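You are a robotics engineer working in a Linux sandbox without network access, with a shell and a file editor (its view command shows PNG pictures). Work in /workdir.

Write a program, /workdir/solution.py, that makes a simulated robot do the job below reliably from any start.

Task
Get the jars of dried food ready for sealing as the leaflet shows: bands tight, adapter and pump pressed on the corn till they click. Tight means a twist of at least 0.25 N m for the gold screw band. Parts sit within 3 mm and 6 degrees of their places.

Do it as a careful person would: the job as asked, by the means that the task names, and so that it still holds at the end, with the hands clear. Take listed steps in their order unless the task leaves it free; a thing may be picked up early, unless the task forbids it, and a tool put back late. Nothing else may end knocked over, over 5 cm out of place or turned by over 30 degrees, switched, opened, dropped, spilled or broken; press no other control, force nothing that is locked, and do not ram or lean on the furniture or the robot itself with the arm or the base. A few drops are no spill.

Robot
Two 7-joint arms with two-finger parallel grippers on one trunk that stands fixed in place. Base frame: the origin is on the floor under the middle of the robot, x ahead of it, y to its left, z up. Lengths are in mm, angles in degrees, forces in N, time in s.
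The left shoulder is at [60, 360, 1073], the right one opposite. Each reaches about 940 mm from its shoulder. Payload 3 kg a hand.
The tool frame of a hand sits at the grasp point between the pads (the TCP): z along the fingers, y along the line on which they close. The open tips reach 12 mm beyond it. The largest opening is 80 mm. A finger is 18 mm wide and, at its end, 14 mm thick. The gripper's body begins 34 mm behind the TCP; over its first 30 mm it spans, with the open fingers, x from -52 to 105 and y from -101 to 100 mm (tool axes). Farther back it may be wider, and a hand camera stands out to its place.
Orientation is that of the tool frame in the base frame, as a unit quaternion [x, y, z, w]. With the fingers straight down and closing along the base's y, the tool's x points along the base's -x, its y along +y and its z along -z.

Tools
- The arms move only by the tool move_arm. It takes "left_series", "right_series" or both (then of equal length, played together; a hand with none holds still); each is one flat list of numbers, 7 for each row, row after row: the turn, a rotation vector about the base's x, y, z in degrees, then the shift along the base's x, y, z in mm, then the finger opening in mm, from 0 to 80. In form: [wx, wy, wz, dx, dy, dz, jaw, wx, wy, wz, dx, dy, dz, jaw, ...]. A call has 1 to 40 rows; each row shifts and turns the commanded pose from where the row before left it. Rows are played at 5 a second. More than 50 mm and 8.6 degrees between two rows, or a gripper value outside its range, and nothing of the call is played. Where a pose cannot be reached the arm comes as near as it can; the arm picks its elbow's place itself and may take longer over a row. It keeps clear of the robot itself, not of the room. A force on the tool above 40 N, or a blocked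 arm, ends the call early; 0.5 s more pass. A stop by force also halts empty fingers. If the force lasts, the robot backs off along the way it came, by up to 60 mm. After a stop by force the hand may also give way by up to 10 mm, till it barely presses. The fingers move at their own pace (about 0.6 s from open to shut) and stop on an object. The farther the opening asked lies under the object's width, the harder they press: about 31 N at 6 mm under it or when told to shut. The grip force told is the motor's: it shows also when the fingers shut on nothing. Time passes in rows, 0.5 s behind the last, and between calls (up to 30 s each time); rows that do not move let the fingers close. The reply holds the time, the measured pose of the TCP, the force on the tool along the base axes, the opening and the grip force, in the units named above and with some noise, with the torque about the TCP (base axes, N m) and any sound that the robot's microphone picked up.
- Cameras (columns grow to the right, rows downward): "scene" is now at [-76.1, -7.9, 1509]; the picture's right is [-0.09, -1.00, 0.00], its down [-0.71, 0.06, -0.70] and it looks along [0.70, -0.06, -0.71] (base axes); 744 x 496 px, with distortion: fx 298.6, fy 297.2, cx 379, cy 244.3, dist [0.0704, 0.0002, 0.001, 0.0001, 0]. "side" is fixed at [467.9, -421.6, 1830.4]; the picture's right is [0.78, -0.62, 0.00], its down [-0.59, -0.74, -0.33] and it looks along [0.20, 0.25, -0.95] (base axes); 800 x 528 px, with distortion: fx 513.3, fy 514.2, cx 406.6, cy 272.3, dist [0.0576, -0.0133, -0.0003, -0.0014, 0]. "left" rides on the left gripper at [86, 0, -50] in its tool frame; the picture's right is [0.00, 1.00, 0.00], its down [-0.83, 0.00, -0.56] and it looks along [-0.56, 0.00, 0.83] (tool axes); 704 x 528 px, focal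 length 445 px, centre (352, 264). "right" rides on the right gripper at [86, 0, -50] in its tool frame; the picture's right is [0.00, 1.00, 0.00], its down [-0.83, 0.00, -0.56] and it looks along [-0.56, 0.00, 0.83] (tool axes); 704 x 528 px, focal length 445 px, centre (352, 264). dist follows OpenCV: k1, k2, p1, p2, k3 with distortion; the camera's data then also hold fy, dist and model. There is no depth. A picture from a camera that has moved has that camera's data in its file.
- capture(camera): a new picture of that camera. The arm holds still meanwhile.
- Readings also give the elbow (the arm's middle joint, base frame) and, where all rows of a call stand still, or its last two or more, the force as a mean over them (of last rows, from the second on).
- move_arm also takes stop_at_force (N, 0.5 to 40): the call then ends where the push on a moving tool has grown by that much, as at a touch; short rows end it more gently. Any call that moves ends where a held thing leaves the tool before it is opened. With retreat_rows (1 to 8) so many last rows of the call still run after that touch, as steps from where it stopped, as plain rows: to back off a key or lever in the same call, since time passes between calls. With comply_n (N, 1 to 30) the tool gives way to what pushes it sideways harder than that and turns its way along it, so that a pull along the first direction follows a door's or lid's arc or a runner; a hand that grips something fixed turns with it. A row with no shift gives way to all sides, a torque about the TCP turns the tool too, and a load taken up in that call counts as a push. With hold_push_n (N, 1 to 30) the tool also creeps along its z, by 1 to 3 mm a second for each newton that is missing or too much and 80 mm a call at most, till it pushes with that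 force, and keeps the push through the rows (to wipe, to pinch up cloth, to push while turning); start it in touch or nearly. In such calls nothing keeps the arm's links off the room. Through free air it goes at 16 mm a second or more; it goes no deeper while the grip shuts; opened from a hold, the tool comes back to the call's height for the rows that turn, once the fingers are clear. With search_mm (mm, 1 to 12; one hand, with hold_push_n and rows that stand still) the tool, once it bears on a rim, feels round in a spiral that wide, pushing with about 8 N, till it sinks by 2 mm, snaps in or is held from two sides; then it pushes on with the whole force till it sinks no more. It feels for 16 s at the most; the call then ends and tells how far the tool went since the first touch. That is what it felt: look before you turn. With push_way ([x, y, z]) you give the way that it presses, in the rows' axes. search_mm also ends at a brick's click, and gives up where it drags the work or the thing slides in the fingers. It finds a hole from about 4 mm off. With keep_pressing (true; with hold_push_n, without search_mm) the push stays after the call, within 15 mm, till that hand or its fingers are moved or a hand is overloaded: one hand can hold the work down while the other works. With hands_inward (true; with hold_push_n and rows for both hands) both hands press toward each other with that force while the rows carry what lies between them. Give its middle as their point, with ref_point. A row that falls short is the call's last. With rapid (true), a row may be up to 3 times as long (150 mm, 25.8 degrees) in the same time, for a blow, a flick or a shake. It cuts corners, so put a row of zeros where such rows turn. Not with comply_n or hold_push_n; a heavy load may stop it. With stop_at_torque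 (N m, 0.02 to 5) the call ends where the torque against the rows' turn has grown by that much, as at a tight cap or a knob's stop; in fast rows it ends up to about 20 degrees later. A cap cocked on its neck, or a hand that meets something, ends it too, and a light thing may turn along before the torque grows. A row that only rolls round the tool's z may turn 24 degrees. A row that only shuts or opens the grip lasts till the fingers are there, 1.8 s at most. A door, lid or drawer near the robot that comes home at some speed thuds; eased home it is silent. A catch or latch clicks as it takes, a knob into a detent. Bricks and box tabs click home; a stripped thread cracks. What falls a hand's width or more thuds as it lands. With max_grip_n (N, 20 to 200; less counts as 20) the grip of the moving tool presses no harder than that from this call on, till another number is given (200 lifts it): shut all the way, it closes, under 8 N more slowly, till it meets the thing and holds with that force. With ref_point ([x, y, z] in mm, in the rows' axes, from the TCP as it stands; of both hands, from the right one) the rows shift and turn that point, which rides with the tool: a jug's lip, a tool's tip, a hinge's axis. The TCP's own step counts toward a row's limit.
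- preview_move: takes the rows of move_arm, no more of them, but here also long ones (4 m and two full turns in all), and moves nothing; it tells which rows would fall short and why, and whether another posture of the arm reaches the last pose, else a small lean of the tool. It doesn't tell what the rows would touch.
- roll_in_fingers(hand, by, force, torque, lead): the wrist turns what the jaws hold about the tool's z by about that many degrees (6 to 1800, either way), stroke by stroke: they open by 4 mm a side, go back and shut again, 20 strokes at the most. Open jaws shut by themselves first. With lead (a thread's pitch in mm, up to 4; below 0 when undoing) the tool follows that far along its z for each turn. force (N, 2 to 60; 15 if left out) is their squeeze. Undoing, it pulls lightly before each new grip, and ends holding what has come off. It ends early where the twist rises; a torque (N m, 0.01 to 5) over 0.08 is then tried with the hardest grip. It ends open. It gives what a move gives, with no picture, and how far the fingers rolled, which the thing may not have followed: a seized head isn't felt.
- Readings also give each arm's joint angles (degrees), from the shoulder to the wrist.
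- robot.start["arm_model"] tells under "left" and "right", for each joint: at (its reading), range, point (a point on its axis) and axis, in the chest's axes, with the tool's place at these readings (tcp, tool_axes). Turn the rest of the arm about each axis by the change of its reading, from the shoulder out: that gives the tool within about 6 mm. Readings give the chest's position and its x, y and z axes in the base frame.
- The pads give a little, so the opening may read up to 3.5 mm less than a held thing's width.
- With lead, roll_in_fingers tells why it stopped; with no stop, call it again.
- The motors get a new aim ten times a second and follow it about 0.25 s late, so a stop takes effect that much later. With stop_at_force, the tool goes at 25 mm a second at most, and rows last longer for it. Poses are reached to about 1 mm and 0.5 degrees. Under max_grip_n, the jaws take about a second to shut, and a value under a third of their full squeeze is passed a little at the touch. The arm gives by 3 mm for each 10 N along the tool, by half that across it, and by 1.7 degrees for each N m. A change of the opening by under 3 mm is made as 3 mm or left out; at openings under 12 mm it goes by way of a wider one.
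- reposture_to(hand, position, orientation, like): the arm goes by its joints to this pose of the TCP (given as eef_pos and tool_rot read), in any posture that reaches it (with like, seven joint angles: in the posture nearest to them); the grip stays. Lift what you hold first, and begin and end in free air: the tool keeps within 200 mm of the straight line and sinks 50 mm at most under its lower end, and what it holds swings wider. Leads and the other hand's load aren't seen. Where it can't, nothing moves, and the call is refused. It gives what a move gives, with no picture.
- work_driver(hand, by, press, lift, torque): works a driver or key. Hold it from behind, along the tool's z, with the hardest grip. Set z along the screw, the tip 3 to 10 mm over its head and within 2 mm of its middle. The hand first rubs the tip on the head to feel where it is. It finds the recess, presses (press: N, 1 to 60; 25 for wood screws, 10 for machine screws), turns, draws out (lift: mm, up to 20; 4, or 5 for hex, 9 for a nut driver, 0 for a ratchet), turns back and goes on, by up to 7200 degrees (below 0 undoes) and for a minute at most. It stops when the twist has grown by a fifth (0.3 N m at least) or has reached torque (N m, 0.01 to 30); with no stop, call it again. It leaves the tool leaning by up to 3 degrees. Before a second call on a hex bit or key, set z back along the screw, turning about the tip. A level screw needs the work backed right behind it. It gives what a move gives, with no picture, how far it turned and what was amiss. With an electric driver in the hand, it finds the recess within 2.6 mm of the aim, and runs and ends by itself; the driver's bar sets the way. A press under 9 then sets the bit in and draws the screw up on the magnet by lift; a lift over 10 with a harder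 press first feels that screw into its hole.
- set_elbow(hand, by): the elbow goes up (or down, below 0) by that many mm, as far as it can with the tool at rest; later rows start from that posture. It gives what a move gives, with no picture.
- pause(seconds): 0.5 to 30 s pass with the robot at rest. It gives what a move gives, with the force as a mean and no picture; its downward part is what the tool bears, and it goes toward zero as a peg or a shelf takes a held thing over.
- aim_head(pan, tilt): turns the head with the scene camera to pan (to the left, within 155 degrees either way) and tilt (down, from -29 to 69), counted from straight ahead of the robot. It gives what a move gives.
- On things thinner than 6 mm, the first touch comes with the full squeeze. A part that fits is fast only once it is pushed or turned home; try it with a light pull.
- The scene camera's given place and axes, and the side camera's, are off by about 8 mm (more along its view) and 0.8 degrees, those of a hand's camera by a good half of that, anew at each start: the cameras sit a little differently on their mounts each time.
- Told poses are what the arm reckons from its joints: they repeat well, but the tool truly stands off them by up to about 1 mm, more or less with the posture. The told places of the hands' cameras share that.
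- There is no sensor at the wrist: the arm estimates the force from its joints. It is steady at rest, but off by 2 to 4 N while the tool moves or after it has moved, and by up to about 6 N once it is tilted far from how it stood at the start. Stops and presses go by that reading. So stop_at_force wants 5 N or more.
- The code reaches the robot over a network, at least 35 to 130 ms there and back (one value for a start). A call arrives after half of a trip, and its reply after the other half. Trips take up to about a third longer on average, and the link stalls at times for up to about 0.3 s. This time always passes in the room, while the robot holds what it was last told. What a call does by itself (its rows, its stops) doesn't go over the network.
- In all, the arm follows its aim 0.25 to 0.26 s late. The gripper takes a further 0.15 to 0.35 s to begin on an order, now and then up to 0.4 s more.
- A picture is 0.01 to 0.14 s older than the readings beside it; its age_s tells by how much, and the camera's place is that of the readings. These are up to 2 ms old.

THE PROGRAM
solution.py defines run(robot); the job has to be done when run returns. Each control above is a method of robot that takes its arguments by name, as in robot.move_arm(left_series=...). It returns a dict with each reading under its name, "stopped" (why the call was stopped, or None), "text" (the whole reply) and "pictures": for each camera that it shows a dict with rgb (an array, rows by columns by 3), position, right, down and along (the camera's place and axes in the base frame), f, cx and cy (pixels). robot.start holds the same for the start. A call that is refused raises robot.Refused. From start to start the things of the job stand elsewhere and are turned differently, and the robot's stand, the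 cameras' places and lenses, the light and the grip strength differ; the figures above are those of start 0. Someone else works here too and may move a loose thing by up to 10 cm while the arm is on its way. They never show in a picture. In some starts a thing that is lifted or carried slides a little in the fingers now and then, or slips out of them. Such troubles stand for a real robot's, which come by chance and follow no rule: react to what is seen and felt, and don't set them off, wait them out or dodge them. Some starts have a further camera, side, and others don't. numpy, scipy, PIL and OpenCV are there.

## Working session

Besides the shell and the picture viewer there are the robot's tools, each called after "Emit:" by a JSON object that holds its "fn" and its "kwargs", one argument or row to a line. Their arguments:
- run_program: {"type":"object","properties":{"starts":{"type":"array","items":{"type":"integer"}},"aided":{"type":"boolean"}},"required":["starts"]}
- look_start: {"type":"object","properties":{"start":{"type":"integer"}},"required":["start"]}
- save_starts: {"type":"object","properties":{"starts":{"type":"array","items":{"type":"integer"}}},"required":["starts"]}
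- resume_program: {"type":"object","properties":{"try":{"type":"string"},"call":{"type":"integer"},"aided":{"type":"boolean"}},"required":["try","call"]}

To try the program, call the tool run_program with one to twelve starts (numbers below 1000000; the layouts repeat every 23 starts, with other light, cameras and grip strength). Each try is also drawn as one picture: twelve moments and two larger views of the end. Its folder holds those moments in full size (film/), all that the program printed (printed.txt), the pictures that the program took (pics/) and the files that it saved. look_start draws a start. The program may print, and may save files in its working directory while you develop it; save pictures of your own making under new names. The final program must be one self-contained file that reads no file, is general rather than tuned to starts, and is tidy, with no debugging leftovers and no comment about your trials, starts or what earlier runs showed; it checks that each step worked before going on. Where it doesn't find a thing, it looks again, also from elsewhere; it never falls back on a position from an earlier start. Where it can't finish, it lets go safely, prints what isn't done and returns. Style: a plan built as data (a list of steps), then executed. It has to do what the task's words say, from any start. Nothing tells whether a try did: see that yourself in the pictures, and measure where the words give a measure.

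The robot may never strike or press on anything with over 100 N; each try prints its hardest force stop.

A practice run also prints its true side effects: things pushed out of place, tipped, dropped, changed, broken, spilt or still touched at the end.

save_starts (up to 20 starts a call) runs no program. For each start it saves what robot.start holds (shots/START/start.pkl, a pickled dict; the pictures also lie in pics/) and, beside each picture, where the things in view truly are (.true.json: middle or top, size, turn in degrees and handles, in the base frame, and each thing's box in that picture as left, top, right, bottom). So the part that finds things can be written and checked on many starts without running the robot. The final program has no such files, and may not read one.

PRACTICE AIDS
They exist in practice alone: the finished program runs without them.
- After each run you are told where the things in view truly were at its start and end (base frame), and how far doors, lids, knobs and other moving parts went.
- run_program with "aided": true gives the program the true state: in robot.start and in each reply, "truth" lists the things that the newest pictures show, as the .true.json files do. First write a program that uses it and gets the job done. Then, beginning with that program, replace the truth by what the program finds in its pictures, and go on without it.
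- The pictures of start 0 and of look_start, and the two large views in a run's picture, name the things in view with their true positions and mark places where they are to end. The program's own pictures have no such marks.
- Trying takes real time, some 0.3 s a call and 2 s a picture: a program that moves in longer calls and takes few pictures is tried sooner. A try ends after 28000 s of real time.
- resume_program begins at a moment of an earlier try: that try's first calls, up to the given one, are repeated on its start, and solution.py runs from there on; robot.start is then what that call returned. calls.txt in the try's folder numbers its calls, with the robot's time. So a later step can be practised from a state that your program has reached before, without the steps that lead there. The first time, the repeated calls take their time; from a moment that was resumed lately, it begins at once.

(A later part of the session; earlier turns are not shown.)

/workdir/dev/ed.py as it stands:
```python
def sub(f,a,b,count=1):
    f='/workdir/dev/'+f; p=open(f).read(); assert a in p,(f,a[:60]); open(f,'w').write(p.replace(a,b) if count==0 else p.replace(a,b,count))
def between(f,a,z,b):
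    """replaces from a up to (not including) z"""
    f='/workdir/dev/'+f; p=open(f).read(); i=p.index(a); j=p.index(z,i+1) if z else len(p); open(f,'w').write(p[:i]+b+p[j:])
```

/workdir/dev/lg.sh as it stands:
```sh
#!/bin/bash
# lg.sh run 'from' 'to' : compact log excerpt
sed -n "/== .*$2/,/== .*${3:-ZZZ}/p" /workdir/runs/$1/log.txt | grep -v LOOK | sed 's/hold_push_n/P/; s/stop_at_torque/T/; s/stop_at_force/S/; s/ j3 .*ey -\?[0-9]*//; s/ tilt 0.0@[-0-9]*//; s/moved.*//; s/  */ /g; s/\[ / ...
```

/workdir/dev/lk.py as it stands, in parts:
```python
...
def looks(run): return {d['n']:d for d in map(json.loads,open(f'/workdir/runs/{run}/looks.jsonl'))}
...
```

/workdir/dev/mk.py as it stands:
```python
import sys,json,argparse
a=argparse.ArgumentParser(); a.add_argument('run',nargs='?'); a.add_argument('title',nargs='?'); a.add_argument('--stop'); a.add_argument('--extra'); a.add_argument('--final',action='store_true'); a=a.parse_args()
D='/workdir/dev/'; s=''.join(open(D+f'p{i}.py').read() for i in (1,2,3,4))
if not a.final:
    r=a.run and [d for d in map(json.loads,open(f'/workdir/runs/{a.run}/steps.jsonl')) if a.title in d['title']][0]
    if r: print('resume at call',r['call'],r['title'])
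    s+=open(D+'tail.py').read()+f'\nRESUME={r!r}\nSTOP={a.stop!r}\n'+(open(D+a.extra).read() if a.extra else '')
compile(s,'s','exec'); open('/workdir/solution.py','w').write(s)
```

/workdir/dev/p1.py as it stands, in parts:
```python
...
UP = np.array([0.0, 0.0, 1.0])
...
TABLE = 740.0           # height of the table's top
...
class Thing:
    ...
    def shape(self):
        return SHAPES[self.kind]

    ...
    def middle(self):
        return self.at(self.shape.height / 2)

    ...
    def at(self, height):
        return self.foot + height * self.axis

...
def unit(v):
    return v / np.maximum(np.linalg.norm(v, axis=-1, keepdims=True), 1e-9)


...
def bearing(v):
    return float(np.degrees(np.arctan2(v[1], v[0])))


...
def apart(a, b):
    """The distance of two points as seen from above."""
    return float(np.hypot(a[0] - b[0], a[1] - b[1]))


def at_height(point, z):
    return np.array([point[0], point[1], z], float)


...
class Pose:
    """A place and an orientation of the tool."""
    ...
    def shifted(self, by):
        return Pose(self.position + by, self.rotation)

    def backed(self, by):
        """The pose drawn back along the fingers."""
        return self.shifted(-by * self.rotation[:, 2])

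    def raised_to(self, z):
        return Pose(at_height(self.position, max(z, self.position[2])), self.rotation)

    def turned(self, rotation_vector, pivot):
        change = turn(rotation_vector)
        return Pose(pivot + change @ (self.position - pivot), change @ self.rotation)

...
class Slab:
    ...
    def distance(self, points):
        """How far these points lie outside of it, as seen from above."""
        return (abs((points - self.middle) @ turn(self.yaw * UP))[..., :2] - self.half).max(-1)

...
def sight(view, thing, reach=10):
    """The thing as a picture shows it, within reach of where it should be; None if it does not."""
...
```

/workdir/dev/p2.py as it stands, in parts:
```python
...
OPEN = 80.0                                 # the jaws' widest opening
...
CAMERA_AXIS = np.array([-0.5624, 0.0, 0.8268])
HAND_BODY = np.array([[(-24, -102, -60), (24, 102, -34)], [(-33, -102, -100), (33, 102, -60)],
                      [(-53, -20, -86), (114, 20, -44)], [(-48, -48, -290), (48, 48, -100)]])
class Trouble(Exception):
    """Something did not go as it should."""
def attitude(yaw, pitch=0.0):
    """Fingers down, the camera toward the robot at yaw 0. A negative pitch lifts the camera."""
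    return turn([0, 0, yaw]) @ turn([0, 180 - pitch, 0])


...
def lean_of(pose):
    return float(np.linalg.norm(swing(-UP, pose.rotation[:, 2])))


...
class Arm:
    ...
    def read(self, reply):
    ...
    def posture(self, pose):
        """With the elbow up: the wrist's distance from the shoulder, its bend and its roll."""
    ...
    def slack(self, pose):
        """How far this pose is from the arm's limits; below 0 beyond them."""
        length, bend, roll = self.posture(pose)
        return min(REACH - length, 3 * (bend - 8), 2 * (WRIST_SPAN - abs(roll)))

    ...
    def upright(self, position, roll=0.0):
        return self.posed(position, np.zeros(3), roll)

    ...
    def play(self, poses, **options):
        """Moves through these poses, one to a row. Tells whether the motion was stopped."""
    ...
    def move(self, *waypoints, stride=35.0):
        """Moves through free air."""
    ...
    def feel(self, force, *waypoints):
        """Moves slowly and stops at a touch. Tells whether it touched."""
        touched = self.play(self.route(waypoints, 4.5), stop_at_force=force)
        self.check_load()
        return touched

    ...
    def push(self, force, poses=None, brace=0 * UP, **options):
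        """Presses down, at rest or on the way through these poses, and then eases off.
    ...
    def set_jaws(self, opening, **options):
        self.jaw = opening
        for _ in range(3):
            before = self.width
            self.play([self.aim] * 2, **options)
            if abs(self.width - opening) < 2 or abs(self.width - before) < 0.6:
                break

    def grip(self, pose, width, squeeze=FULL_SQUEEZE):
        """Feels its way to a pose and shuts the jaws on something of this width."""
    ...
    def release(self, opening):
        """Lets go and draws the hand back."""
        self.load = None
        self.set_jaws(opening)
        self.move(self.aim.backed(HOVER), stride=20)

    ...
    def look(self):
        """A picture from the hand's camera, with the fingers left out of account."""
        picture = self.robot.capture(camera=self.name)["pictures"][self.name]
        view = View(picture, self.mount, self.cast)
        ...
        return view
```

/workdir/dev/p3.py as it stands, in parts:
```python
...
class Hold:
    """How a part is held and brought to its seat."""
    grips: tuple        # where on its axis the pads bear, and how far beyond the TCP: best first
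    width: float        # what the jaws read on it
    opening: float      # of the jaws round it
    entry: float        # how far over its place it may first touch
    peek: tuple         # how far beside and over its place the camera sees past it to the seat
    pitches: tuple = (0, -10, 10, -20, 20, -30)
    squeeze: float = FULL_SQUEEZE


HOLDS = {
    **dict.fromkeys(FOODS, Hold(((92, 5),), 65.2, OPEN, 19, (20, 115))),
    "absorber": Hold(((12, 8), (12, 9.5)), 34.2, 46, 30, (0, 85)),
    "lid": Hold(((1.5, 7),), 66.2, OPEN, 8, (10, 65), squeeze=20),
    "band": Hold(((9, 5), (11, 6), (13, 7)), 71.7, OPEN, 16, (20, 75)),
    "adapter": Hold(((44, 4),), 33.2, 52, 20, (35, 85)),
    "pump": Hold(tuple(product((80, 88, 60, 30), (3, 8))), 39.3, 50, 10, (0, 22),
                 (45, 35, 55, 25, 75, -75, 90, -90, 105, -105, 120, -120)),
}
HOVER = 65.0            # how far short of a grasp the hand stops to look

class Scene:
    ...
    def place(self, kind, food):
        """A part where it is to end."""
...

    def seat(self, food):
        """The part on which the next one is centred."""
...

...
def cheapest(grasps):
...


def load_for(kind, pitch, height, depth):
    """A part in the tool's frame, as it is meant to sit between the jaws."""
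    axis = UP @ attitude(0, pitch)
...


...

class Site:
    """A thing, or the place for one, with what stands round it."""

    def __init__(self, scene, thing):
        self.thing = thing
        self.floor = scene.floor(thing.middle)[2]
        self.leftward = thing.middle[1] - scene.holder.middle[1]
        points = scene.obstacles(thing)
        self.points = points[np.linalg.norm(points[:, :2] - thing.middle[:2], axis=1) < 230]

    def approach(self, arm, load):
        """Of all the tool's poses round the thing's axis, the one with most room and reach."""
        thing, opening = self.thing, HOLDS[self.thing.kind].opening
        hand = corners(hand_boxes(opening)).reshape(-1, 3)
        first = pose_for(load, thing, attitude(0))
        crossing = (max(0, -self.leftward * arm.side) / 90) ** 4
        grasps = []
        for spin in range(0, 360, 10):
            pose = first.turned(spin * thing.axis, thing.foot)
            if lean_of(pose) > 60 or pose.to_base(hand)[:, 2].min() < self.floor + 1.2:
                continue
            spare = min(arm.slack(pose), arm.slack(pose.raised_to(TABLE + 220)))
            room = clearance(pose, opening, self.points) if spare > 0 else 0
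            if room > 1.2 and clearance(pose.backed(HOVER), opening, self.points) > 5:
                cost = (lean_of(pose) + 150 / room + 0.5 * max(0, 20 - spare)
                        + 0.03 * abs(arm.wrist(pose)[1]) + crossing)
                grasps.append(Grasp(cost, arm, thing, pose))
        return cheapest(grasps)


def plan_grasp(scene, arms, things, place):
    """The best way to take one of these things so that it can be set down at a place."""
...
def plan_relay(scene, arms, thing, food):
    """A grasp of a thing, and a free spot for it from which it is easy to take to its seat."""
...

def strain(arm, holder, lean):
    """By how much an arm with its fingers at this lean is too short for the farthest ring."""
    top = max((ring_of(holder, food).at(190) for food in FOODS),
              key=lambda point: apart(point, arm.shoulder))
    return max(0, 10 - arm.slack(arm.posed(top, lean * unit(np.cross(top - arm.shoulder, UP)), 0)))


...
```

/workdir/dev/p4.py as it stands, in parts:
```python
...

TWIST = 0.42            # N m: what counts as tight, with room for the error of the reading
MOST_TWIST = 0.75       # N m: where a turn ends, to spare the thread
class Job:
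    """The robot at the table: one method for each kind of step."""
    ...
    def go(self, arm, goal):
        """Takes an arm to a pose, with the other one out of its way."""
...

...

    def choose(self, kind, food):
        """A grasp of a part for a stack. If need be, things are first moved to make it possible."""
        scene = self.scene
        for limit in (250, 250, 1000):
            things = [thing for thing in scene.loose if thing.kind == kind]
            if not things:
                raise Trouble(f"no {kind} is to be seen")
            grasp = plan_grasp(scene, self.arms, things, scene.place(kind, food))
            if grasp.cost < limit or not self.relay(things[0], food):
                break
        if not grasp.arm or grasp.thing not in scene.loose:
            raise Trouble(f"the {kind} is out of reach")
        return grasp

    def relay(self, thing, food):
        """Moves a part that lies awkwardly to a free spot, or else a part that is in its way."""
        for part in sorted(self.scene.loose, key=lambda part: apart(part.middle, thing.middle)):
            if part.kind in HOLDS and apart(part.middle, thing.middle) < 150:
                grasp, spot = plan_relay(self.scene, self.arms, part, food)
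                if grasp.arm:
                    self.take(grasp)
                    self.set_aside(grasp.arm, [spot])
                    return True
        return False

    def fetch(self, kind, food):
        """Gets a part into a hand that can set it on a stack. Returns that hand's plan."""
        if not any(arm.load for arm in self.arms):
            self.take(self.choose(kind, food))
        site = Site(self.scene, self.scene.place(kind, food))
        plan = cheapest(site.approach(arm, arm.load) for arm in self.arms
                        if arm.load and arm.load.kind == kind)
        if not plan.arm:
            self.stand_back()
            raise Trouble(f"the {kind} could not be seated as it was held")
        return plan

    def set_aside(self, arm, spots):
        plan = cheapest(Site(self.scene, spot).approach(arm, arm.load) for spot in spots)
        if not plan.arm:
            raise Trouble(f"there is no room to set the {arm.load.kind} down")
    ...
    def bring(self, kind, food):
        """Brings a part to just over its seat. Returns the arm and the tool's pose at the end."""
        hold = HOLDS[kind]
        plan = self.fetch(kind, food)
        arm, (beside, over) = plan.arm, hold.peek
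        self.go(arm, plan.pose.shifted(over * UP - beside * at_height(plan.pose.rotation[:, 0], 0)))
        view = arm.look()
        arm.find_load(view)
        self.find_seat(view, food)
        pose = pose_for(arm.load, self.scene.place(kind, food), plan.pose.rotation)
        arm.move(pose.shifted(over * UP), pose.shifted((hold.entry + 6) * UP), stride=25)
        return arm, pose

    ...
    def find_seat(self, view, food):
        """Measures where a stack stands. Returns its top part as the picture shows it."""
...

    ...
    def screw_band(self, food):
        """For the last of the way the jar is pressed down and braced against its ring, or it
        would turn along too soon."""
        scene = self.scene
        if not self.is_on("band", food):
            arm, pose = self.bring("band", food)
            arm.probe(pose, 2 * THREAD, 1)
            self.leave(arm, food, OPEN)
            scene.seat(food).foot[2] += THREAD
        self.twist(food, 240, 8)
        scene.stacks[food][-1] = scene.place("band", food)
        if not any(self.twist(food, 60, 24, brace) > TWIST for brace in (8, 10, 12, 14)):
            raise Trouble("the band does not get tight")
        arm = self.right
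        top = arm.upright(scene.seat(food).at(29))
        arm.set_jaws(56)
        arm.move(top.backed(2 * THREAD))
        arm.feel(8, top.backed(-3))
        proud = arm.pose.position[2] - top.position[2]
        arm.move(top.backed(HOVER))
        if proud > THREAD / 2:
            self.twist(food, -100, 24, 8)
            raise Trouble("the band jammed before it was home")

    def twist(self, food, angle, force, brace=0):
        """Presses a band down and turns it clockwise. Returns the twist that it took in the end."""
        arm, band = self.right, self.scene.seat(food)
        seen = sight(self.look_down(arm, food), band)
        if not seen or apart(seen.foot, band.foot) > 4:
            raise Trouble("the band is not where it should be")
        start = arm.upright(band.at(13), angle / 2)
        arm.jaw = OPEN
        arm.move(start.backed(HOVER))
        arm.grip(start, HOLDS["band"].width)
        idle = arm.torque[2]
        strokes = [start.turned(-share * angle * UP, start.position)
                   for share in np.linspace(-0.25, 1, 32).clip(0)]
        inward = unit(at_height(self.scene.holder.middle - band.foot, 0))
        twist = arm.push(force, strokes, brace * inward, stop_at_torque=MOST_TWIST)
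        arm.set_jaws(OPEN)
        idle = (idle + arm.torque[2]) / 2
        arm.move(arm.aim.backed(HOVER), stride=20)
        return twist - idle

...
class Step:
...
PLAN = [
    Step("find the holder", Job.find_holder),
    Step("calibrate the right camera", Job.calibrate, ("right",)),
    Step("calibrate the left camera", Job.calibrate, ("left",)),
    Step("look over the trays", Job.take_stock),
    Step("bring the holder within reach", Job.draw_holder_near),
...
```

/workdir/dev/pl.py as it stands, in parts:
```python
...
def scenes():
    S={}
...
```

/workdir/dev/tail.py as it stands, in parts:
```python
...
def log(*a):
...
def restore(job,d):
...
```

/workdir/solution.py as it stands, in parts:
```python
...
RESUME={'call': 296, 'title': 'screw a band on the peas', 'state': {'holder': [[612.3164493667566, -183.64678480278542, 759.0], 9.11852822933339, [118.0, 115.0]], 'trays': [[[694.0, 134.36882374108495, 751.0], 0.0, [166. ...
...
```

```bash
cd /workdir/dev; cat > x5.py <<'E'

ATTEMPTS=1
def twist2(self, food, angle, force, brace, rows):
    arm, band = self.right, self.scene.seat(food)
    start = arm.upright(band.at(13), angle / 2)
    arm.jaw = OPEN
    arm.move(start.backed(25))
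    arm.grip(start, HOLDS["band"].width)
    idle = arm.torque[2]; p0=arm.pose.position
    strokes = [start]*8+[start.turned(-share * angle * UP, start.position) for share in np.linspace(0, 1, rows+1)[1:]]
    inward = unit(at_height(self.scene.holder.middle - band.foot, 0))
    twist = arm.push(force, strokes, brace * inward, stop_at_torque=MOST_TWIST)
    arm.set_jaws(OPEN)
    idle = (idle + arm.torque[2]) / 2
    arm.move(start.backed(HOVER), stride=20)
    log('   twist',(food,angle,force,brace,rows),'%.2f'%(twist-idle))
def experiment(job):
    V=[(20,24,8,6),(20,18,9,6),(20,12,10,6),(20,12,14,6),(20,6,12,6),(20,18,6,6)]
    food='peas'; job.screw_band(food); arm=job.right; arm.set_jaws(OPEN); arm.look()
    for v in V:
        for rep in range(9):
            twist2(job,food,*v); job.find_seat(arm.look(),food)
PLAN[[s.title for s in PLAN].index(RESUME['title']):]=[Step(RESUME['title'],experiment)]
E
python mk.py 029_start1 'band on the peas' --extra x5.py
cat > t3.py <<'E'
import json,re,sys,numpy as np,collections
run='/workdir/runs/'+sys.argv[1]; L={d['n']:d for d in map(json.loads,open(run+'/looks.jsonl'))}
def st(n):
    T=L[n]['truth']; j=[t for t in T if t['name'].endswith('peas')][0]; near=lambda k:min((t for t in T if k in t['name']),key=lambda t:np.hypot(*(np.subtract(t['centre'],j['centre'])[:2]))); a=near('absorber')
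    e=complex(*np.subtract(a['centre'],j['centre'])[:2]); return e*np.exp(-1j*np.radians(j['yaw'])),j['yaw'],(near('band')['yaw']-j['yaw'])%360
R=collections.defaultdict(list); pend=None
for l in open(run+'/log.txt'):
    if 'LOOK' in l:
        try: s=st(int(l.split()[0][1:]))
        except Exception: continue
        if pend: R[pend].append((s[0]-last[0],(last[1]-s[1]+180)%360-180,tq,s[2],F)); pend=None
        last=s
    if 'hold_push' in l: F=np.hypot(*np.array(re.search(r'F \[([^\]]*)',l).group(1).split(),float)[:2])
    if 'twist (' in l: pend=l.split("'peas',")[1].split(')')[0]; tq=float(l.split()[-1])
for k,v in R.items():
    c=np.cumsum([0]+[x[0] for x in v]); print(k,'lag1 %.2f lag4 %.2f'%tuple(np.sqrt(np.mean(abs(c[g:]-c[:-g])**2)) if len(c)>g else 0 for g in (1,4)),'T',*['%.0f'%(100*x[2]) for x in v],'| turn %.0f F %.0f rel'%(np.mean([x[1] for x in v]),np.mean([x[4] for x in v])),v[0][3],v[-1][3])
E
```

```text
resume at call 296 screw a band on the peas
```

Emit:
{"fn": "resume_program", "kwargs": {
  "try": "029_start1",
  "call": 296,
  "aided": true
}}

```text
start 1: the program ran to its end; ended at 1413 s after 516 calls; force stops 0; side effects: none; picture: runs/035_start1/film.png
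truly, at the start (base frame, mm): jar holder middle [738.0, -176.0, 758.0], turned -87.0 degrees; jar of dried corn middle [591.0, 35.0, 793.0], turned -90.0 degrees; oxygen absorber middle [510.0, 96.0, 748.0], turned -87.0 degrees; gold jar lid middle [572.0, -377.0, 758.0], turned -89.0 degrees; jar of dried peas middle [591.0, 135.0, 793.0], turned -90.0 degrees; oxygen absorber middle [633.0, 250.0, 752.0], turned -117.0 degrees; gold jar lid middle [573.0, -477.0, 758.0], turned -89.0 degrees; jar of dried carrots middle [695.0, 35.0, 793.0], turned -90.0 degrees; oxygen absorber middle [749.0, 207.0, 752.0], turned -87.0 degrees; gold jar lid middle [676.0, -376.0, 758.0], turned -89.0 degrees; jar of dried beets middle [695.0, 135.0, 793.0], turned -90.0 degrees; oxygen absorber middle [830.0, 243.0, 752.0], turned -145.0 degrees; gold jar lid middle [677.0, -476.0, 758.0], turned -89.0 degrees; gold screw band middle [574.0, -577.0, 753.0], turned -89.0 degrees; gold screw band middle [678.0, -576.0, 753.0], turned -89.0 degrees; gold screw band middle [780.0, -527.0, 753.0], turned -7.0 degrees
truly, at the end (base frame, mm): jar holder middle [612.0, -185.0, 758.0], turned -81.0 degrees; jar of dried corn middle [566.0, -249.0, 808.0], turned -175.0 degrees; oxygen absorber middle [662.0, -119.0, 835.0], turned 153.0 degrees; gold jar lid middle [681.0, -232.0, 857.0], turned -77.0 degrees; jar of dried peas middle [550.0, -136.0, 808.0], turned 82.0 degrees; oxygen absorber middle [566.0, -248.0, 835.0], turned -149.0 degrees; gold jar lid middle [566.0, -249.0, 857.0], turned -60.0 degrees; jar of dried carrots middle [662.0, -118.0, 808.0], turned -161.0 degrees; oxygen absorber middle [553.0, -126.0, 835.0], turned 30.0 degrees; gold jar lid middle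 [663.0, -118.0, 857.0], turned -160.0 degrees; jar of dried beets middle [681.0, -232.0, 808.0], turned 109.0 degrees; oxygen absorber middle [681.0, -231.0, 835.0], turned 135.0 degrees; gold jar lid middle [550.0, -136.0, 857.0], turned 142.0 degrees; gold screw band middle [574.0, -577.0, 753.0], turned -89.0 degrees; gold screw band middle [678.0, -576.0, 753.0], turned -89.0 degrees; gold screw band middle [550.0, -136.0, 852.0], turned -44.0 degrees
The jars are ready for sealing.
```

```bash
cd /workdir/dev; python t3.py $(ls ../runs | tail -1)
```

```text
 240, 8 lag1 0.04 lag4 0.00 T 1 | turn 1 F 3 rel 274.0 274.0
 60, 24, 8 lag1 1.24 lag4 0.00 T 76 | turn 21 F 13 rel 238.0 238.0
 20, 24, 8, 6 lag1 0.77 lag4 0.67 T 76 47 70 69 51 77 47 72 73 | turn 16 F 15 rel 235.0 235.0
 20, 18, 9, 6 lag1 1.46 lag4 2.19 T 52 29 43 49 59 64 35 31 72 | turn 16 F 13 rel 235.0 234.0
 20, 12, 10, 6 lag1 0.93 lag4 1.80 T 27 25 38 29 32 21 37 21 33 | turn 18 F 10 rel 234.0 234.0
 20, 12, 14, 6 lag1 2.94 lag4 6.25 T 53 76 43 37 34 40 39 49 42 | turn 14 F 11 rel 234.0 234.0
 20, 6, 12, 6 lag1 2.05 lag4 5.22 T -2 22 77 85 37 33 23 73 52 | turn 14 F 8 rel 234.0 234.0
 20, 18, 6, 6 lag1 1.34 lag4 2.02 T 52 32 39 35 45 51 54 53 46 | turn 16 F 10 rel 234.0 234.0
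```

```bash
cd /workdir/dev; cat > e3.py <<'E'
from ed import *
sub('p4.py','TWIST = 0.42 ','TWIST = 0.35 ')
sub('p4.py','self.twist(food, 240, 8)','self.twist(food, 270, 8)')
sub('p4.py','self.twist(food, 60, 24, brace) > TWIST for brace in (8, 10, 12, 14)','self.twist(food, 30, 24, brace) > TWIST for brace in (8, 9, 10, 12, 14)')
sub('p4.py','''        strokes = [start.turned(-share * angle * UP, start.position)
                   for share in np.linspace(-0.25, 1, 32).clip(0)]
''','''        strokes = [start] * 7 + [start.turned(-share * angle * UP, start.position)
                                 for share in np.linspace(0, 1, 6 + abs(angle) // 10)]
''')
E
python e3.py; cat > pb.py <<'E'
import sys,re,glob,json,numpy as np
np.set_printoptions(precision=1,suppress=True); A={}
for run in sorted(sum([glob.glob(f'/workdir/runs/{p}*') for p in sys.argv[1:]],[])):
    L={d['n']:d for d in map(json.loads,open(run+'/looks.jsonl'))}; cur=None; out=[]
    for l in open(run+'/log.txt'):
        if 'LOOK' in l: n=int(l.split()[0][1:])
        m=re.search(r'load .* (band|adapter|pump) \[([^\]]*)\]',l)
        if m: cur=dict(k=m.group(1),off=np.array(m.group(2).split(),float)-L[n]['pose'][0],R=np.array(L[n]['pose'][1]),c=0); continue
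        if not cur: continue
        m=re.search(r'sight \w+ \[([^\]]*)\]',l)
        if m: cur['aim']=np.array(m.group(1).split(),float)-cur['off']
        if 'force=6' in l: cur['c']+=1; cur['p']=np.array(re.search(r'\[([^\]]*)\]',l).group(1).split(),float)
        if 'LOOK' in l and cur['c']:
            x=cur['R'][:2,0]/np.linalg.norm(cur['R'][:2,0]); d=(cur['p']-cur['aim'])[:2]; e=(d@x,d@cur['R'][:2,1]); A.setdefault(cur['k'],[]).append((*e,cur['c'])); out.append(f"{cur['k'][0]}{cur['c']}({e[0]:.1f},{e[1]:.1f})"); cur=None
    print(run.split('/')[-1],*out)
for k,v in A.items(): print(k,np.median(v,0),np.std(v,0))
E
python pb.py 033
```

```text
033_start10 b17(-1.5,-0.9) b1(0.4,0.2) b1(0.2,0.9) a1(-0.6,-0.1) p1(0.2,0.1)
033_start2
033_start3 b24(2.2,-2.1) b1(0.2,0.2) b1(-0.1,0.7) b1(-0.2,-0.1) a1(-0.4,0.3) p1(-1.1,0.4)
033_start4 b4(-0.8,-0.6) b4(-1.2,-0.3) b1(-0.3,-0.1) a1(-0.1,0.7)
033_start6 b1(-0.4,0.2) b2(0.2,0.7) b12(-0.8,1.1) a1(0.3,-0.6) p1(-0.7,-0.3)
033_start8 b3(0.4,-0.6) b2(-0.0,0.4) b1(-0.8,-0.4) a1(-0.1,-0.9)
band [-0.1  0.   1.5] [0.8 0.8 6.6]
adapter [-0.1 -0.1  1. ] [0.3 0.6 0. ]
pump [-0.7  0.1  1. ] [0.5 0.3 0. ]
```

```bash
cd /workdir/dev; cat > e4.py <<'E'
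from ed import *
sub('p3.py','''class Site:
''','''def peeking(pose, kind):
    """From where the camera sees a seat, given the tool's pose with the part on that seat."""
    beside, over = HOLDS[kind].peek
    return pose.shifted(over * UP - beside * at_height(pose.rotation[:, 0], 0))


class Site:
''')
sub('p3.py','''        self.leftward =''','''        self.is_seat = scene.holder.distance(thing.middle) < 0
        self.leftward =''')
sub('p3.py','''            spare = min(arm.slack(pose), arm.slack(pose.raised_to(TABLE + 220)))
''','''            before = peeking(pose, thing.kind) if self.is_seat else pose
            spare = min(arm.slack(pose), arm.slack(before.raised_to(TABLE + 220)))
''')
sub('p4.py','''        arm, (beside, over) = plan.arm, hold.peek
        self.go(arm, plan.pose.shifted(over * UP - beside * at_height(plan.pose.rotation[:, 0], 0)))
''','''        arm = plan.arm
        self.go(arm, peeking(plan.pose, kind))
''')
sub('p4.py','arm.move(pose.shifted(over * UP), pose','arm.move(pose.shifted(hold.peek[1] * UP), pose')
E
python e4.py; python mk.py; cat ik.py; cat > t4.py <<'E'
exec(open('pl.py').read().split("if __name__")[0])
for n,st in scenes().items():
    job=Job(_r); restore(job,st); sc=job.scene; p=[t for t in sc.loose if t.kind=='pump'][0]; tr=max(sc.trays,key=lambda t:t.middle[1])
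    print(n,'pump',p.middle,p.axis,'beyond tray %.0f'%tr.distance(p.middle),'tray',tr.middle[:2],tr.yaw,'stand',[t.foot[:2] for t in sc.loose if t.kind=='stand'])
E
python t4.py | sed 's/array//g'
```

```text
exec(open('/workdir/dev/lk.py').read())
def fk(name,q):
    m=_r.start['arm_model'][name]; R=np.eye(3); t=np.zeros(3); P=[]
    for a,p,x,v in zip(m['at'],np.array(m['point']),np.array(m['axis']),q):
        P.append(R@p+t); r=turn(x*(v-a)); t=t+R@(p-r@p); R=R@r
    c=np.array([0,0,1073.]); return Pose(R@np.array(m['tcp'])+t+c,R@np.array(m['tool_axes']).T),np.array(P)+c
def ik(name,pose,q0,w=1e-3):
    m=_r.start['arm_model'][name]; lo,hi=np.array(m['range']).T; q0=np.clip(q0,lo+2.1,hi-2.1)
    def f(q):
        p,_=fk(name,q); return np.r_[p.position-pose.position,3*turn_between(p.rotation,pose.rotation),w*(q-q0)]
    r=least_squares(f,q0,bounds=(lo+2,hi-2)); return r.x,np.linalg.norm(r.fun[:6])
def follow(arm,q,poses):
    worst=0; ey=0
    for p in poses:
        q,e=ik(arm.name,p,q,.02); worst=max(worst,e); ey=max(ey,fk(arm.name,q)[1][3,1]*arm.side)
    return q,worst,ey
0 pump [835.2 252.8 764.1] [-0.1  1.   0. ] beyond tray -25 tray [694.  186.8] 0.0 stand [([799. , 136.1])]
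1 pump [817.3 153.1 764.6] [-0.1  1.  -0. ] beyond tray -43 tray [694.  134.4] 0.0 stand [([796.5,  83.4])]
2 pump [826.4 244.3 764.6] [-0.5  0.9 -0. ] beyond tray -36 tray [696.  235.4] 0.0 stand [([799.2, 184.9])]
3 pump [807.9 130.6 764.6] [-1.   0.1 -0. ] beyond tray -52 tray [694.  135.3] 0.0 stand [([799.3,  85.5])]
4 pump [952.8 311.2 760.2] [ 0.  1. -0.] beyond tray 93 tray [694.  284.8] 0.0 stand [([797.5, 235.2])]
5 pump [841.4 334.7 764.6] [1. 0. 0.] beyond tray -71 tray [746.  335.8] 0.0 stand [([851.1, 285.6])]
6 pump [887.3 300.9 760.2] [-0.  1.  0.] beyond tray 73 tray [648.  293.4] 178.0 stand [([749.6, 238. ])]
7 pump [848.7 255.1 805.4] [ 0. -0.  1.] beyond tray -69 tray [750. 301.] 2.0 stand [([853.3, 254.5])]
8 pump [926.9 239.8 760.2] [ 0.1  1.  -0. ] beyond tray 115 tray [646.  285.8] 0.0 stand [([749. , 235.9])]
10 pump [905.3 107.4 794.4] [-0.  0.  1.] beyond tray -6 tray [744.  144.2] 2.0 stand [([850. ,  97.8])]
22 pump [889.8 187.9 764.6] [-0. -1.  0.] beyond tray -20 tray [744.  134.4] 0.0 stand [([848.2,  83.6])]
```

```bash
cd /workdir/dev; cat > t5.py <<'E'
exec(open('pl.py').read().split("if __name__")[0])
st=[d for d in map(json.loads,open('/workdir/runs/033_start4/steps.jsonl')) if 'pump' in d['title']][0]['state']
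job=Job(_r); restore(job,st); sc=job.scene; p=[t for t in sc.loose if t.kind=='pump'][0]; arm=job.left
for x in range(930,875,-5):
    p.foot=p.foot+[x-p.middle[0],0,0]; site=Site(sc,p); ok=[]
    for grip,pitch in product(HOLDS['pump'].grips,HOLDS['pump'].pitches):
        g=site.approach(arm,load_for('pump',pitch,*grip))
        if g.arm: ok.append((round(g.cost),grip,pitch,round(lean_of(g.pose))))
    t=time.time(); g,s=plan_relay(sc,job.arms,p,'corn'); print(x,len(ok),sorted(ok)[:2],'relay %.0f %.1fs'%(g.cost,time.time()-t))
E
python t5.py
```

```text
930 0 [] relay inf 5.4s
925 0 [] relay inf 5.3s
920 0 [] relay inf 5.2s
915 0 [] relay inf 5.2s
910 8 [(47, (60, 8), -90, 20), (47, (80, 8), -90, 20)] relay 61 5.1s
905 8 [(49, (88, 8), -90, 20), (50, (80, 8), -90, 20)] relay 63 5.3s
900 6 [(88, (88, 8), -90, 20), (90, (88, 8), 90, 20)] relay 111 5.2s
895 0 [] relay inf 5.3s
890 0 [] relay inf 5.3s
885 0 [] relay inf 5.3s
880 0 [] relay inf 5.4s
```

```bash
cd /workdir/dev; cat > e5.py <<'E'
from ed import *
sub('p3.py','''def strain(''','''def plan_roll(scene, arm, pump):
    """The way and the distance to roll a lying pump, so that an arm can take it from above."""
    way = unit(np.cross(pump.axis, UP))
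    way *= np.sign(way @ (arm.shoulder - pump.foot))
    sites = [Site(scene, pump.over(pump.foot + length * way)) for length in range(0, 150, 3)]
    best = cheapest(site.approach(arm, load_for("pump", pitch, 80, 8))
                    for site, pitch in product(sites, (90, -90)))
    return way, apart(best.thing.foot, pump.foot) if best.arm else 0


def strain(''')
between('p4.py','    def choose(','    def relay(','''    def choose(self, kind, food):
        """A grasp of a part for a stack. If need be, things are first moved to make it possible."""
        scene = self.scene
        for limit in 2 * [AWKWARD] + 5 * [np.inf]:
            things = [thing for thing in scene.loose if thing.kind == kind]
            if not things:
                raise Trouble(f"no {kind} is to be seen")
            grasp = plan_grasp(scene, self.arms, things, scene.place(kind, food))
            if grasp.cost < limit:
                return grasp
            if not self.relay(things[0], food) and not grasp.arm and not self.roll_near(things[0]):
                break
        raise Trouble(f"the {kind} is out of reach")

    def roll_near(self, pump):
        """Rolls a pump that lies too far off a little nearer, under the edge of the fingertips."""
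        if pump.kind != "pump" or pump.axis[2] > 0.3:
            return False
        arm = min(self.arms, key=lambda arm: apart(arm.shoulder, pump.foot))
        way, length = plan_roll(self.scene, arm, pump)
        rotation, radius = attitude(bearing(way), -45), pump.shape.radius
        middle = pump.at(58) - rotation @ [-9, 0, 12]
        stroke = [Pose(middle + radius * ((angle + np.sin(angle)) * way + np.cos(angle) * UP),
                       rotation) for angle in np.arange(-12, 13) / radius]
        stroke = [pose for pose in stroke if arm.slack(pose) > -2][:int(length) + 1]
        if len(stroke) < 3:
            return False
        arm.jaw = 0
        self.go(arm, stroke[0].shifted(8 * UP))
        arm.feel(5, stroke[0].shifted(-4 * UP))
        offset = arm.aim.position - stroke[0].position - UP
        arm.play([pose.shifted(offset) for pose in stroke], stop_at_force=20)
        arm.move(arm.aim.shifted(12 * UP), stride=3)
        arm.release(OPEN)
        rolled = sight(arm.look(), pump.over(pump.foot + len(stroke) * way), 16)
        if not rolled:
            raise Trouble("the pump did not roll as it should")
        self.scene.loose[self.scene.loose.index(pump)] = rolled
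        return True

''')
sub('p3.py','''HOVER = 65.0 ''','''AWKWARD = 250.0         # from this cost on, a grasp is worth avoiding
HOVER = 65.0 ''')
sub('p3.py','(0, -10, 10, -20, 20, -30)','(0, -10, 10, -20, 20, -30, -40)')
E
python e5.py; python mk.py 033_start4 'press the pump'
```

```text
resume at call 415 press the pump into the adapter
```

Emit:
{"fn": "resume_program", "kwargs": {
  "try": "033_start4",
  "call": 415,
  "aided": true
}}

```text
start 4: the program ran to its end; ended at 1106 s after 91 calls; force stops 1, the hardest at 40 N; side effects: none; picture: runs/036_start4/film.png
truly, at the start (base frame, mm): jar holder middle [698.0, -13.0, 758.0], turned 176.0 degrees; jar of dried corn middle [570.0, 188.0, 793.0], turned -93.0 degrees; oxygen absorber middle [580.0, 390.0, 752.0], turned -90.0 degrees; gold jar lid middle [588.0, -217.0, 758.0], turned -93.0 degrees; jar of dried peas middle [591.0, 285.0, 793.0], turned -90.0 degrees; oxygen absorber middle [650.0, 390.0, 752.0], turned -90.0 degrees; gold jar lid middle [582.0, -317.0, 758.0], turned -93.0 degrees; jar of dried carrots middle [695.0, 185.0, 793.0], turned -90.0 degrees; oxygen absorber middle [778.0, 304.0, 752.0], turned -131.0 degrees; gold jar lid middle [692.0, -223.0, 758.0], turned -93.0 degrees; jar of dried beets middle [695.0, 285.0, 793.0], turned -90.0 degrees; oxygen absorber middle [837.0, 382.0, 752.0], turned 126.0 degrees; gold jar lid middle [686.0, -323.0, 758.0], turned -93.0 degrees; gold screw band middle [576.0, -417.0, 753.0], turned -93.0 degrees; gold screw band middle [680.0, -423.0, 753.0], turned -93.0 degrees; gold screw band middle [791.0, -422.0, 753.0], turned 42.0 degrees
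truly, at the end (base frame, mm): jar holder middle [678.0, -17.0, 758.0], turned 176.0 degrees; jar of dried corn middle [625.0, 41.0, 808.0], turned -112.0 degrees; gold jar lid middle [616.0, -73.0, 857.0], turned 175.0 degrees; jar of dried peas middle [739.0, 33.0, 808.0], turned -101.0 degrees; gold jar lid middle [625.0, 40.0, 857.0], turned -85.0 degrees; jar of dried carrots middle [730.0, -81.0, 808.0], turned -123.0 degrees; gold jar lid middle [731.0, -81.0, 857.0], turned 172.0 degrees; jar of dried beets middle [616.0, -73.0, 808.0], turned -173.0 degrees; gold jar lid middle [739.0, 33.0, 857.0], turned 176.0 degrees; gold screw band middle [616.0, -73.0, 852.0], turned -102.0 degrees; gold screw band middle [739.0, 33.0, 852.0], turned -109.0 degrees; gold screw band middle [730.0, -81.0, 852.0], turned -176.0 degrees; teal jar adapter middle [625.0, 41.0, 866.0], turned -63.0 degrees; cordless vacuum pump middle [928.0, 314.0, 760.0], turned -2.0 degrees; jar lid tray middle [686.0, -323.0, 748.0], turned -93.0 degrees; filled jar tray middle [695.0, 285.0, 745.0], turned -90.0 degrees
press the pump into the adapter: the pump is out of reach
press the pump into the adapter: the pump is out of reach
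press the pump into the adapter: the pump is out of reach
press the pump into the adapter: the pump is out of reach
press the pump into the adapter: the pump is out of reach
Not done: press the pump into the adapter
```

```bash
cd /workdir/dev; ./lg.sh $(ls ../runs | tail -1) 'press the pump' | grep -v 'grasp inf\|grasp 9' | sed 's/ as was asked.*//; s/Tz [-0-9.]* //' | head -56
```

```text
== press the pump into the adapter (call 415)
 #416 842s r move17 [528.8 -459.5 1039.4] F [-1 0 -1] w 52.0 
 #417 849s l move30 [954.7 320.6 806. ] F [-1 0 0] w 0.0 
 #418 851s l move4 S=5 [954.5 318.9 793.7] F [-1 -1 -1] w 0.0 row 4 (left): TOUCH
 #419 852s l move4 S=20 [948.8 319.5 793. ] F [0 -1 0] w 0.0 
 #420 854s l move5 [948.5 319.2 805.3] F [0 -2 -1] w 0.0 
 #421 856s l move2 [948.6 320. 805.2] F [-1 -2 0] w 79.6 
 #422 857s l move4 [902.9 321.6 851.4] F [-1 -1 -1] w 79.6 
 sight pump [927. 313.7 760.3] tilt 88.5@88 e0.77 c0.71 err [-1. -0.3 0.3] 
 !! TROUBLE the pump is out of reach
 #424 871s l move29 [530.4 421.7 1041.2] F [0 0 0] w 79.6 
 #425 875s r move18 [681.2 -27.5 1051.3] F [-1 -1 -1] w 52.0 
 holder [676. -20. 759.] 266 0.27
 sight band [738.5 33.3 851.5] e0.95 c0.11 err [-0.5 0.3 -0.5] 
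 sight adapter [623.9 41.1 864.7] e0.99 c1.00 err [-1.1 0.1 -1.3] 
 sight band [728.4 -80.1 851.5] e0.70 c0.77 err [-1.6 0.9 -0.5] 
 sight band [615.6 -73.1 851.5] e0.81 c0.34 err [-0.4 -0.1 -0.5] 
 holder_under [676.6 -19.7 759. ] -94.2 4
 #427 880s r move18 [529.6 -459.8 1041.1] F [-1 0 -1] w 52.0 
 #428 885s l move20 [726.9 181.9 1040.9] F [0 1 0] w 79.6 
 #430 889s l move17 [643.2 283. 1041.4] F [0 1 1] w 79.6 
 #432 893s l move17 [749.5 356.5 1040.7] F [0 0 0] w 79.6 
 #434 895s l move7 [611.4 278.9 1034.1] F [0 2 0] w 79.6 
 survey left False stan1.2 pump1.1[927.8 312.7 760.2]@88
 #436 903s l move15 [530.2 421.1 1040.7] F [0 0 -1] w 79.6 
 #437 908s r move20 [731. -221.4 1040.6] F [0 1 1] w 52.0 
 #439 912s r move17 [642.2 -316. 1040.7] F [-1 0 0] w 52.0 
 #441 916s r move17 [744.6 -397.4 1040.2] F [-1 0 0] w 52.0 
 #443 918s r move7 [612. -318.6 1033.9] F [0 -2 0] w 52.0 
 survey right False abso0.7
 !! TROUBLE the pump is out of reach
 #445 932s r move11 [681.8 -27.9 1052.4] F [0 -2 -1] w 52.0 
 holder [676. -20. 759.] 266 0.26
 sight band [738.2 32.9 851.5] e0.90 c0.11 err [-0.8 -0.1 -0.5] 
 sight adapter [623.7 40.8 864.7] e0.99 c1.00 err [-1.3 -0.2 -1.3] 
 sight band [728.1 -80.2 851.5] e0.71 c0.77 err [-1.9 0.8 -0.5] 
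 sight band [615.4 -73.3 851.5] e0.89 c0.26 err [-0.6 -0.3 -0.5] 
 holder_under [676.4 -19.9 759. ] -94.2 4
 #447 937s r move18 [529.7 -460.4 1040.3] F [-1 1 0] w 52.0 
 #448 941s l move20 [725.7 181.6 1039.9] F [0 0 -1] w 79.6 
 #450 946s l move17 [644.5 282.1 1040.2] F [0 -1 0] w 79.6 
 #452 950s l move17 [748.8 356. 1040. ] F [-1 0 1] w 79.6 
 #454 952s l move7 [612. 278.2 1033.5] F [0 0 1] w 79.6 
 survey left False stan1.2 pump1.1[927.7 313.2 760.2]@88
 #456 960s l move15 [530.1 420.4 1040.4] F [0 1 1] w 79.6 
 #457 964s r move20 [731.3 -221.8 1039.6] F [0 -1 1] w 52.0 
 #459 968s r move17 [642.3 -317.2 1040.2] F [-1 0 0] w 52.0 
 #461 972s r move17 [744.5 -396. 1039.3] F [-1 1 0] w 52.0 
 #463 974s r move7 [612.2 -319. 1032.8] F [-1 -1 -1] w 52.0 
 survey right False 
 !! TROUBLE the pump is out of reach
 #465 988s r move11 [681. -27.4 1051.3] F [0 -2 0] w 52.0 
 holder [676. -20. 759.] 266 0.26
 sight band [738.1 32.7 851.5] e0.89 c0.11 err [-0.9 -0.3 -0.5] 
 sight adapter [623.7 40.6 864.7] e1.01 c1.00 err [-1.3 -0.4 -1.3] 
 sight band [728. -80.4 851.5] e0.68 c0.77 err [-2. 0.6 -0.5] 
```

```bash
cd /workdir/dev; cat > t5.py <<'E'
exec(open('pl.py').read().split("if __name__")[0])
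st=[d for d in map(json.loads,open('/workdir/runs/033_start4/steps.jsonl')) if 'pump' in d['title']][0]['state']
job=Job(_r); restore(job,st); sc=job.scene; p=[t for t in sc.loose if t.kind=='pump'][0]; arm=job.left
for x in (952.8,927):
    p.foot=p.foot+[x-p.middle[0],0,0]; way,l=plan_roll(sc,arm,p); print(way,l)
    rotation, radius = attitude(bearing(way), -45), p.shape.radius
    middle = p.at(58) - rotation @ [-9, 0, 12]
    stroke = [Pose(middle + radius * ((angle + np.sin(angle)) * way + np.cos(angle) * UP), rotation) for angle in np.arange(-12, 13,6) / radius]
    print([np.round(arm.posture(s)).tolist() for s in stroke])
E
python t5.py
```

```text
[-1.  0. -0.] 98.99999999999997
[[734.0, 17.0, -134.0], [722.0, 17.0, -134.0], [710.0, 9.0, -134.0], [699.0, 4.0, -135.0], [694.0, 3.0, -161.0]]
[-1.  0. -0.] 147.00000000000009
[[709.0, 8.0, -134.0], [697.0, 4.0, -136.0], [700.0, 6.0, -178.0], [674.0, -2.0, -136.0], [664.0, -5.0, -135.0]]
```

```bash
cd /workdir/dev; cat > e6.py <<'E'
from ed import *
between('p3.py','def plan_roll','def strain','')
sub('p3.py','Hold(tuple(product((80, 88, 60, 30), (3, 8))), 39.3','Hold((*product((80, 88, 60, 30), (3, 8)), (70, 9.5)), 39.3')
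between('p4.py','    def roll_near(','    def relay(','''    def roll_near(self, pump):
        """Rolls a pump that lies too far off a little nearer, under the edge of the fingertips."""
        arm = min(self.arms, key=lambda arm: apart(arm.shoulder, pump.foot))
        if pump.kind != "pump" or pump.axis[2] > 0.3 or arm.slack(arm.upright(pump.middle)) > 0:
            return False
        way, radius = unit(np.cross(pump.axis, UP)), pump.shape.radius
        way *= np.sign(way @ (arm.shoulder - pump.foot))
        track = [pump.at(58) + radius * ((angle + np.sin(angle)) * way + np.cos(angle) * UP)
                 for angle in np.linspace(-0.4, 0.5, 13)]
        stroke = max(([Pose(point - rotation @ FINGER_EDGE, rotation) for point in track]
                      for rotation in (attitude(bearing(way), -lean) for lean in range(20, 50, 5))),
                     key=lambda poses: min(map(arm.slack, poses[4:])))
        stroke = [pose for pose in stroke if arm.slack(pose) > -4]
        if not stroke:
            return False
        arm.jaw = 0
        self.go(arm, stroke[0].shifted(8 * UP))
        arm.feel(5, stroke[0].shifted(-4 * UP))
        offset = arm.aim.position - stroke[0].position - UP
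        arm.play([pose.shifted(offset) for pose in stroke], stop_at_force=20)
        arm.move(arm.aim.backed(20), stride=4)
        arm.release(OPEN)
        rolled = sight(arm.look(), pump.over(pump.foot + 22 * way), 22)
        if not rolled:
            raise Trouble("the pump did not roll as it should")
        self.scene.loose[self.scene.loose.index(pump)] = rolled
        return True

''')
sub('p2.py','''HAND_BODY =''','''FINGER_EDGE = np.array([-9.0, 0.0, 12.0])   # of the shut fingers' tips, away from the camera
HAND_BODY =''')
E
python e6.py; cat > t5.py <<'E'
exec(open('pl.py').read().split("if __name__")[0])
st=[d for d in map(json.loads,open('/workdir/runs/033_start4/steps.jsonl')) if 'pump' in d['title']][0]['state']
job=Job(_r); restore(job,st); sc=job.scene; p=[t for t in sc.loose if t.kind=='pump'][0]; arm=job.left
def go(a,pose): raise Trouble(f'{pose.position} lean {lean_of(pose):.0f} {np.round(a.posture(pose))}')
job.go=go
for x in (956,952.8,940,927,915,890,884,881,878):
    p.foot=p.foot+[x-p.middle[0],0,0]
    try: print(job.roll_near(p))
    except Trouble as e: print(x,e,plan_relay(sc,job.arms,p,'corn')[0].cost if x<891 else '')
E
python t5.py;  python mk.py 033_start4 'press the pump'
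```

```text
956 [953.5 319.4 803.4] lean 40 [ 714.   18. -134.] 
952.8 [953.3 319.2 803.4] lean 40 [ 714.   18. -134.] 
940 [947.9 318.9 803.1] lean 35 [ 714.   24. -134.] 
927 [943.8 318.6 801.8] lean 35 [ 710.   22. -134.] 
915 [933.1 318.5 801.7] lean 30 [ 708.   26. -134.] 
890 [909.3 318.4 801.5] lean 25 [ 694.   28. -134.] inf
884 [903.3 318.4 801.5] lean 25 [ 688.   26. -134.] inf
881 [900.3 318.4 801.5] lean 25 [ 685.   26. -134.] 188.46345944953092
878 [897.3 318.4 801.5] lean 25 [ 682.   25. -134.] 161.24676551956597
resume at call 415 press the pump into the adapter
```

```bash
cd /workdir/dev; python mk.py; cat > ev.py <<'E'
"""end state of aided runs, from the last truth seen of each stack"""
import sys,glob,json,numpy as np
for run in sorted(sum([glob.glob(f'/workdir/runs/{p}*') for p in sys.argv[1:]],[])):
    R={}
    for d in map(json.loads,open(run+'/looks.jsonl')):
        for j in d['truth']:
            if 'dried' in j['name']:
                for a in d['truth']:
                    e=np.subtract(a['centre'],j['centre'])
                    if a is not j and np.hypot(*e[:2])<20 and 0<e[2]<60: R[a['name'].split()[-1][:3],j['name'][13:]]=np.hypot(*e[:2])
    log=open(run+'/log.txt').read().splitlines()
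    print(run.split('/')[-1],*[k+' '+','.join('%.1f'%v for (q,f),v in R.items() if q==k) for k in ('abs','lid')],'T',*[('|' if ', 8) ' in l and '24,' not in l else l.split()[-1]) for l in log if 'twist (' in l])
E
```

```text
(no output)
```

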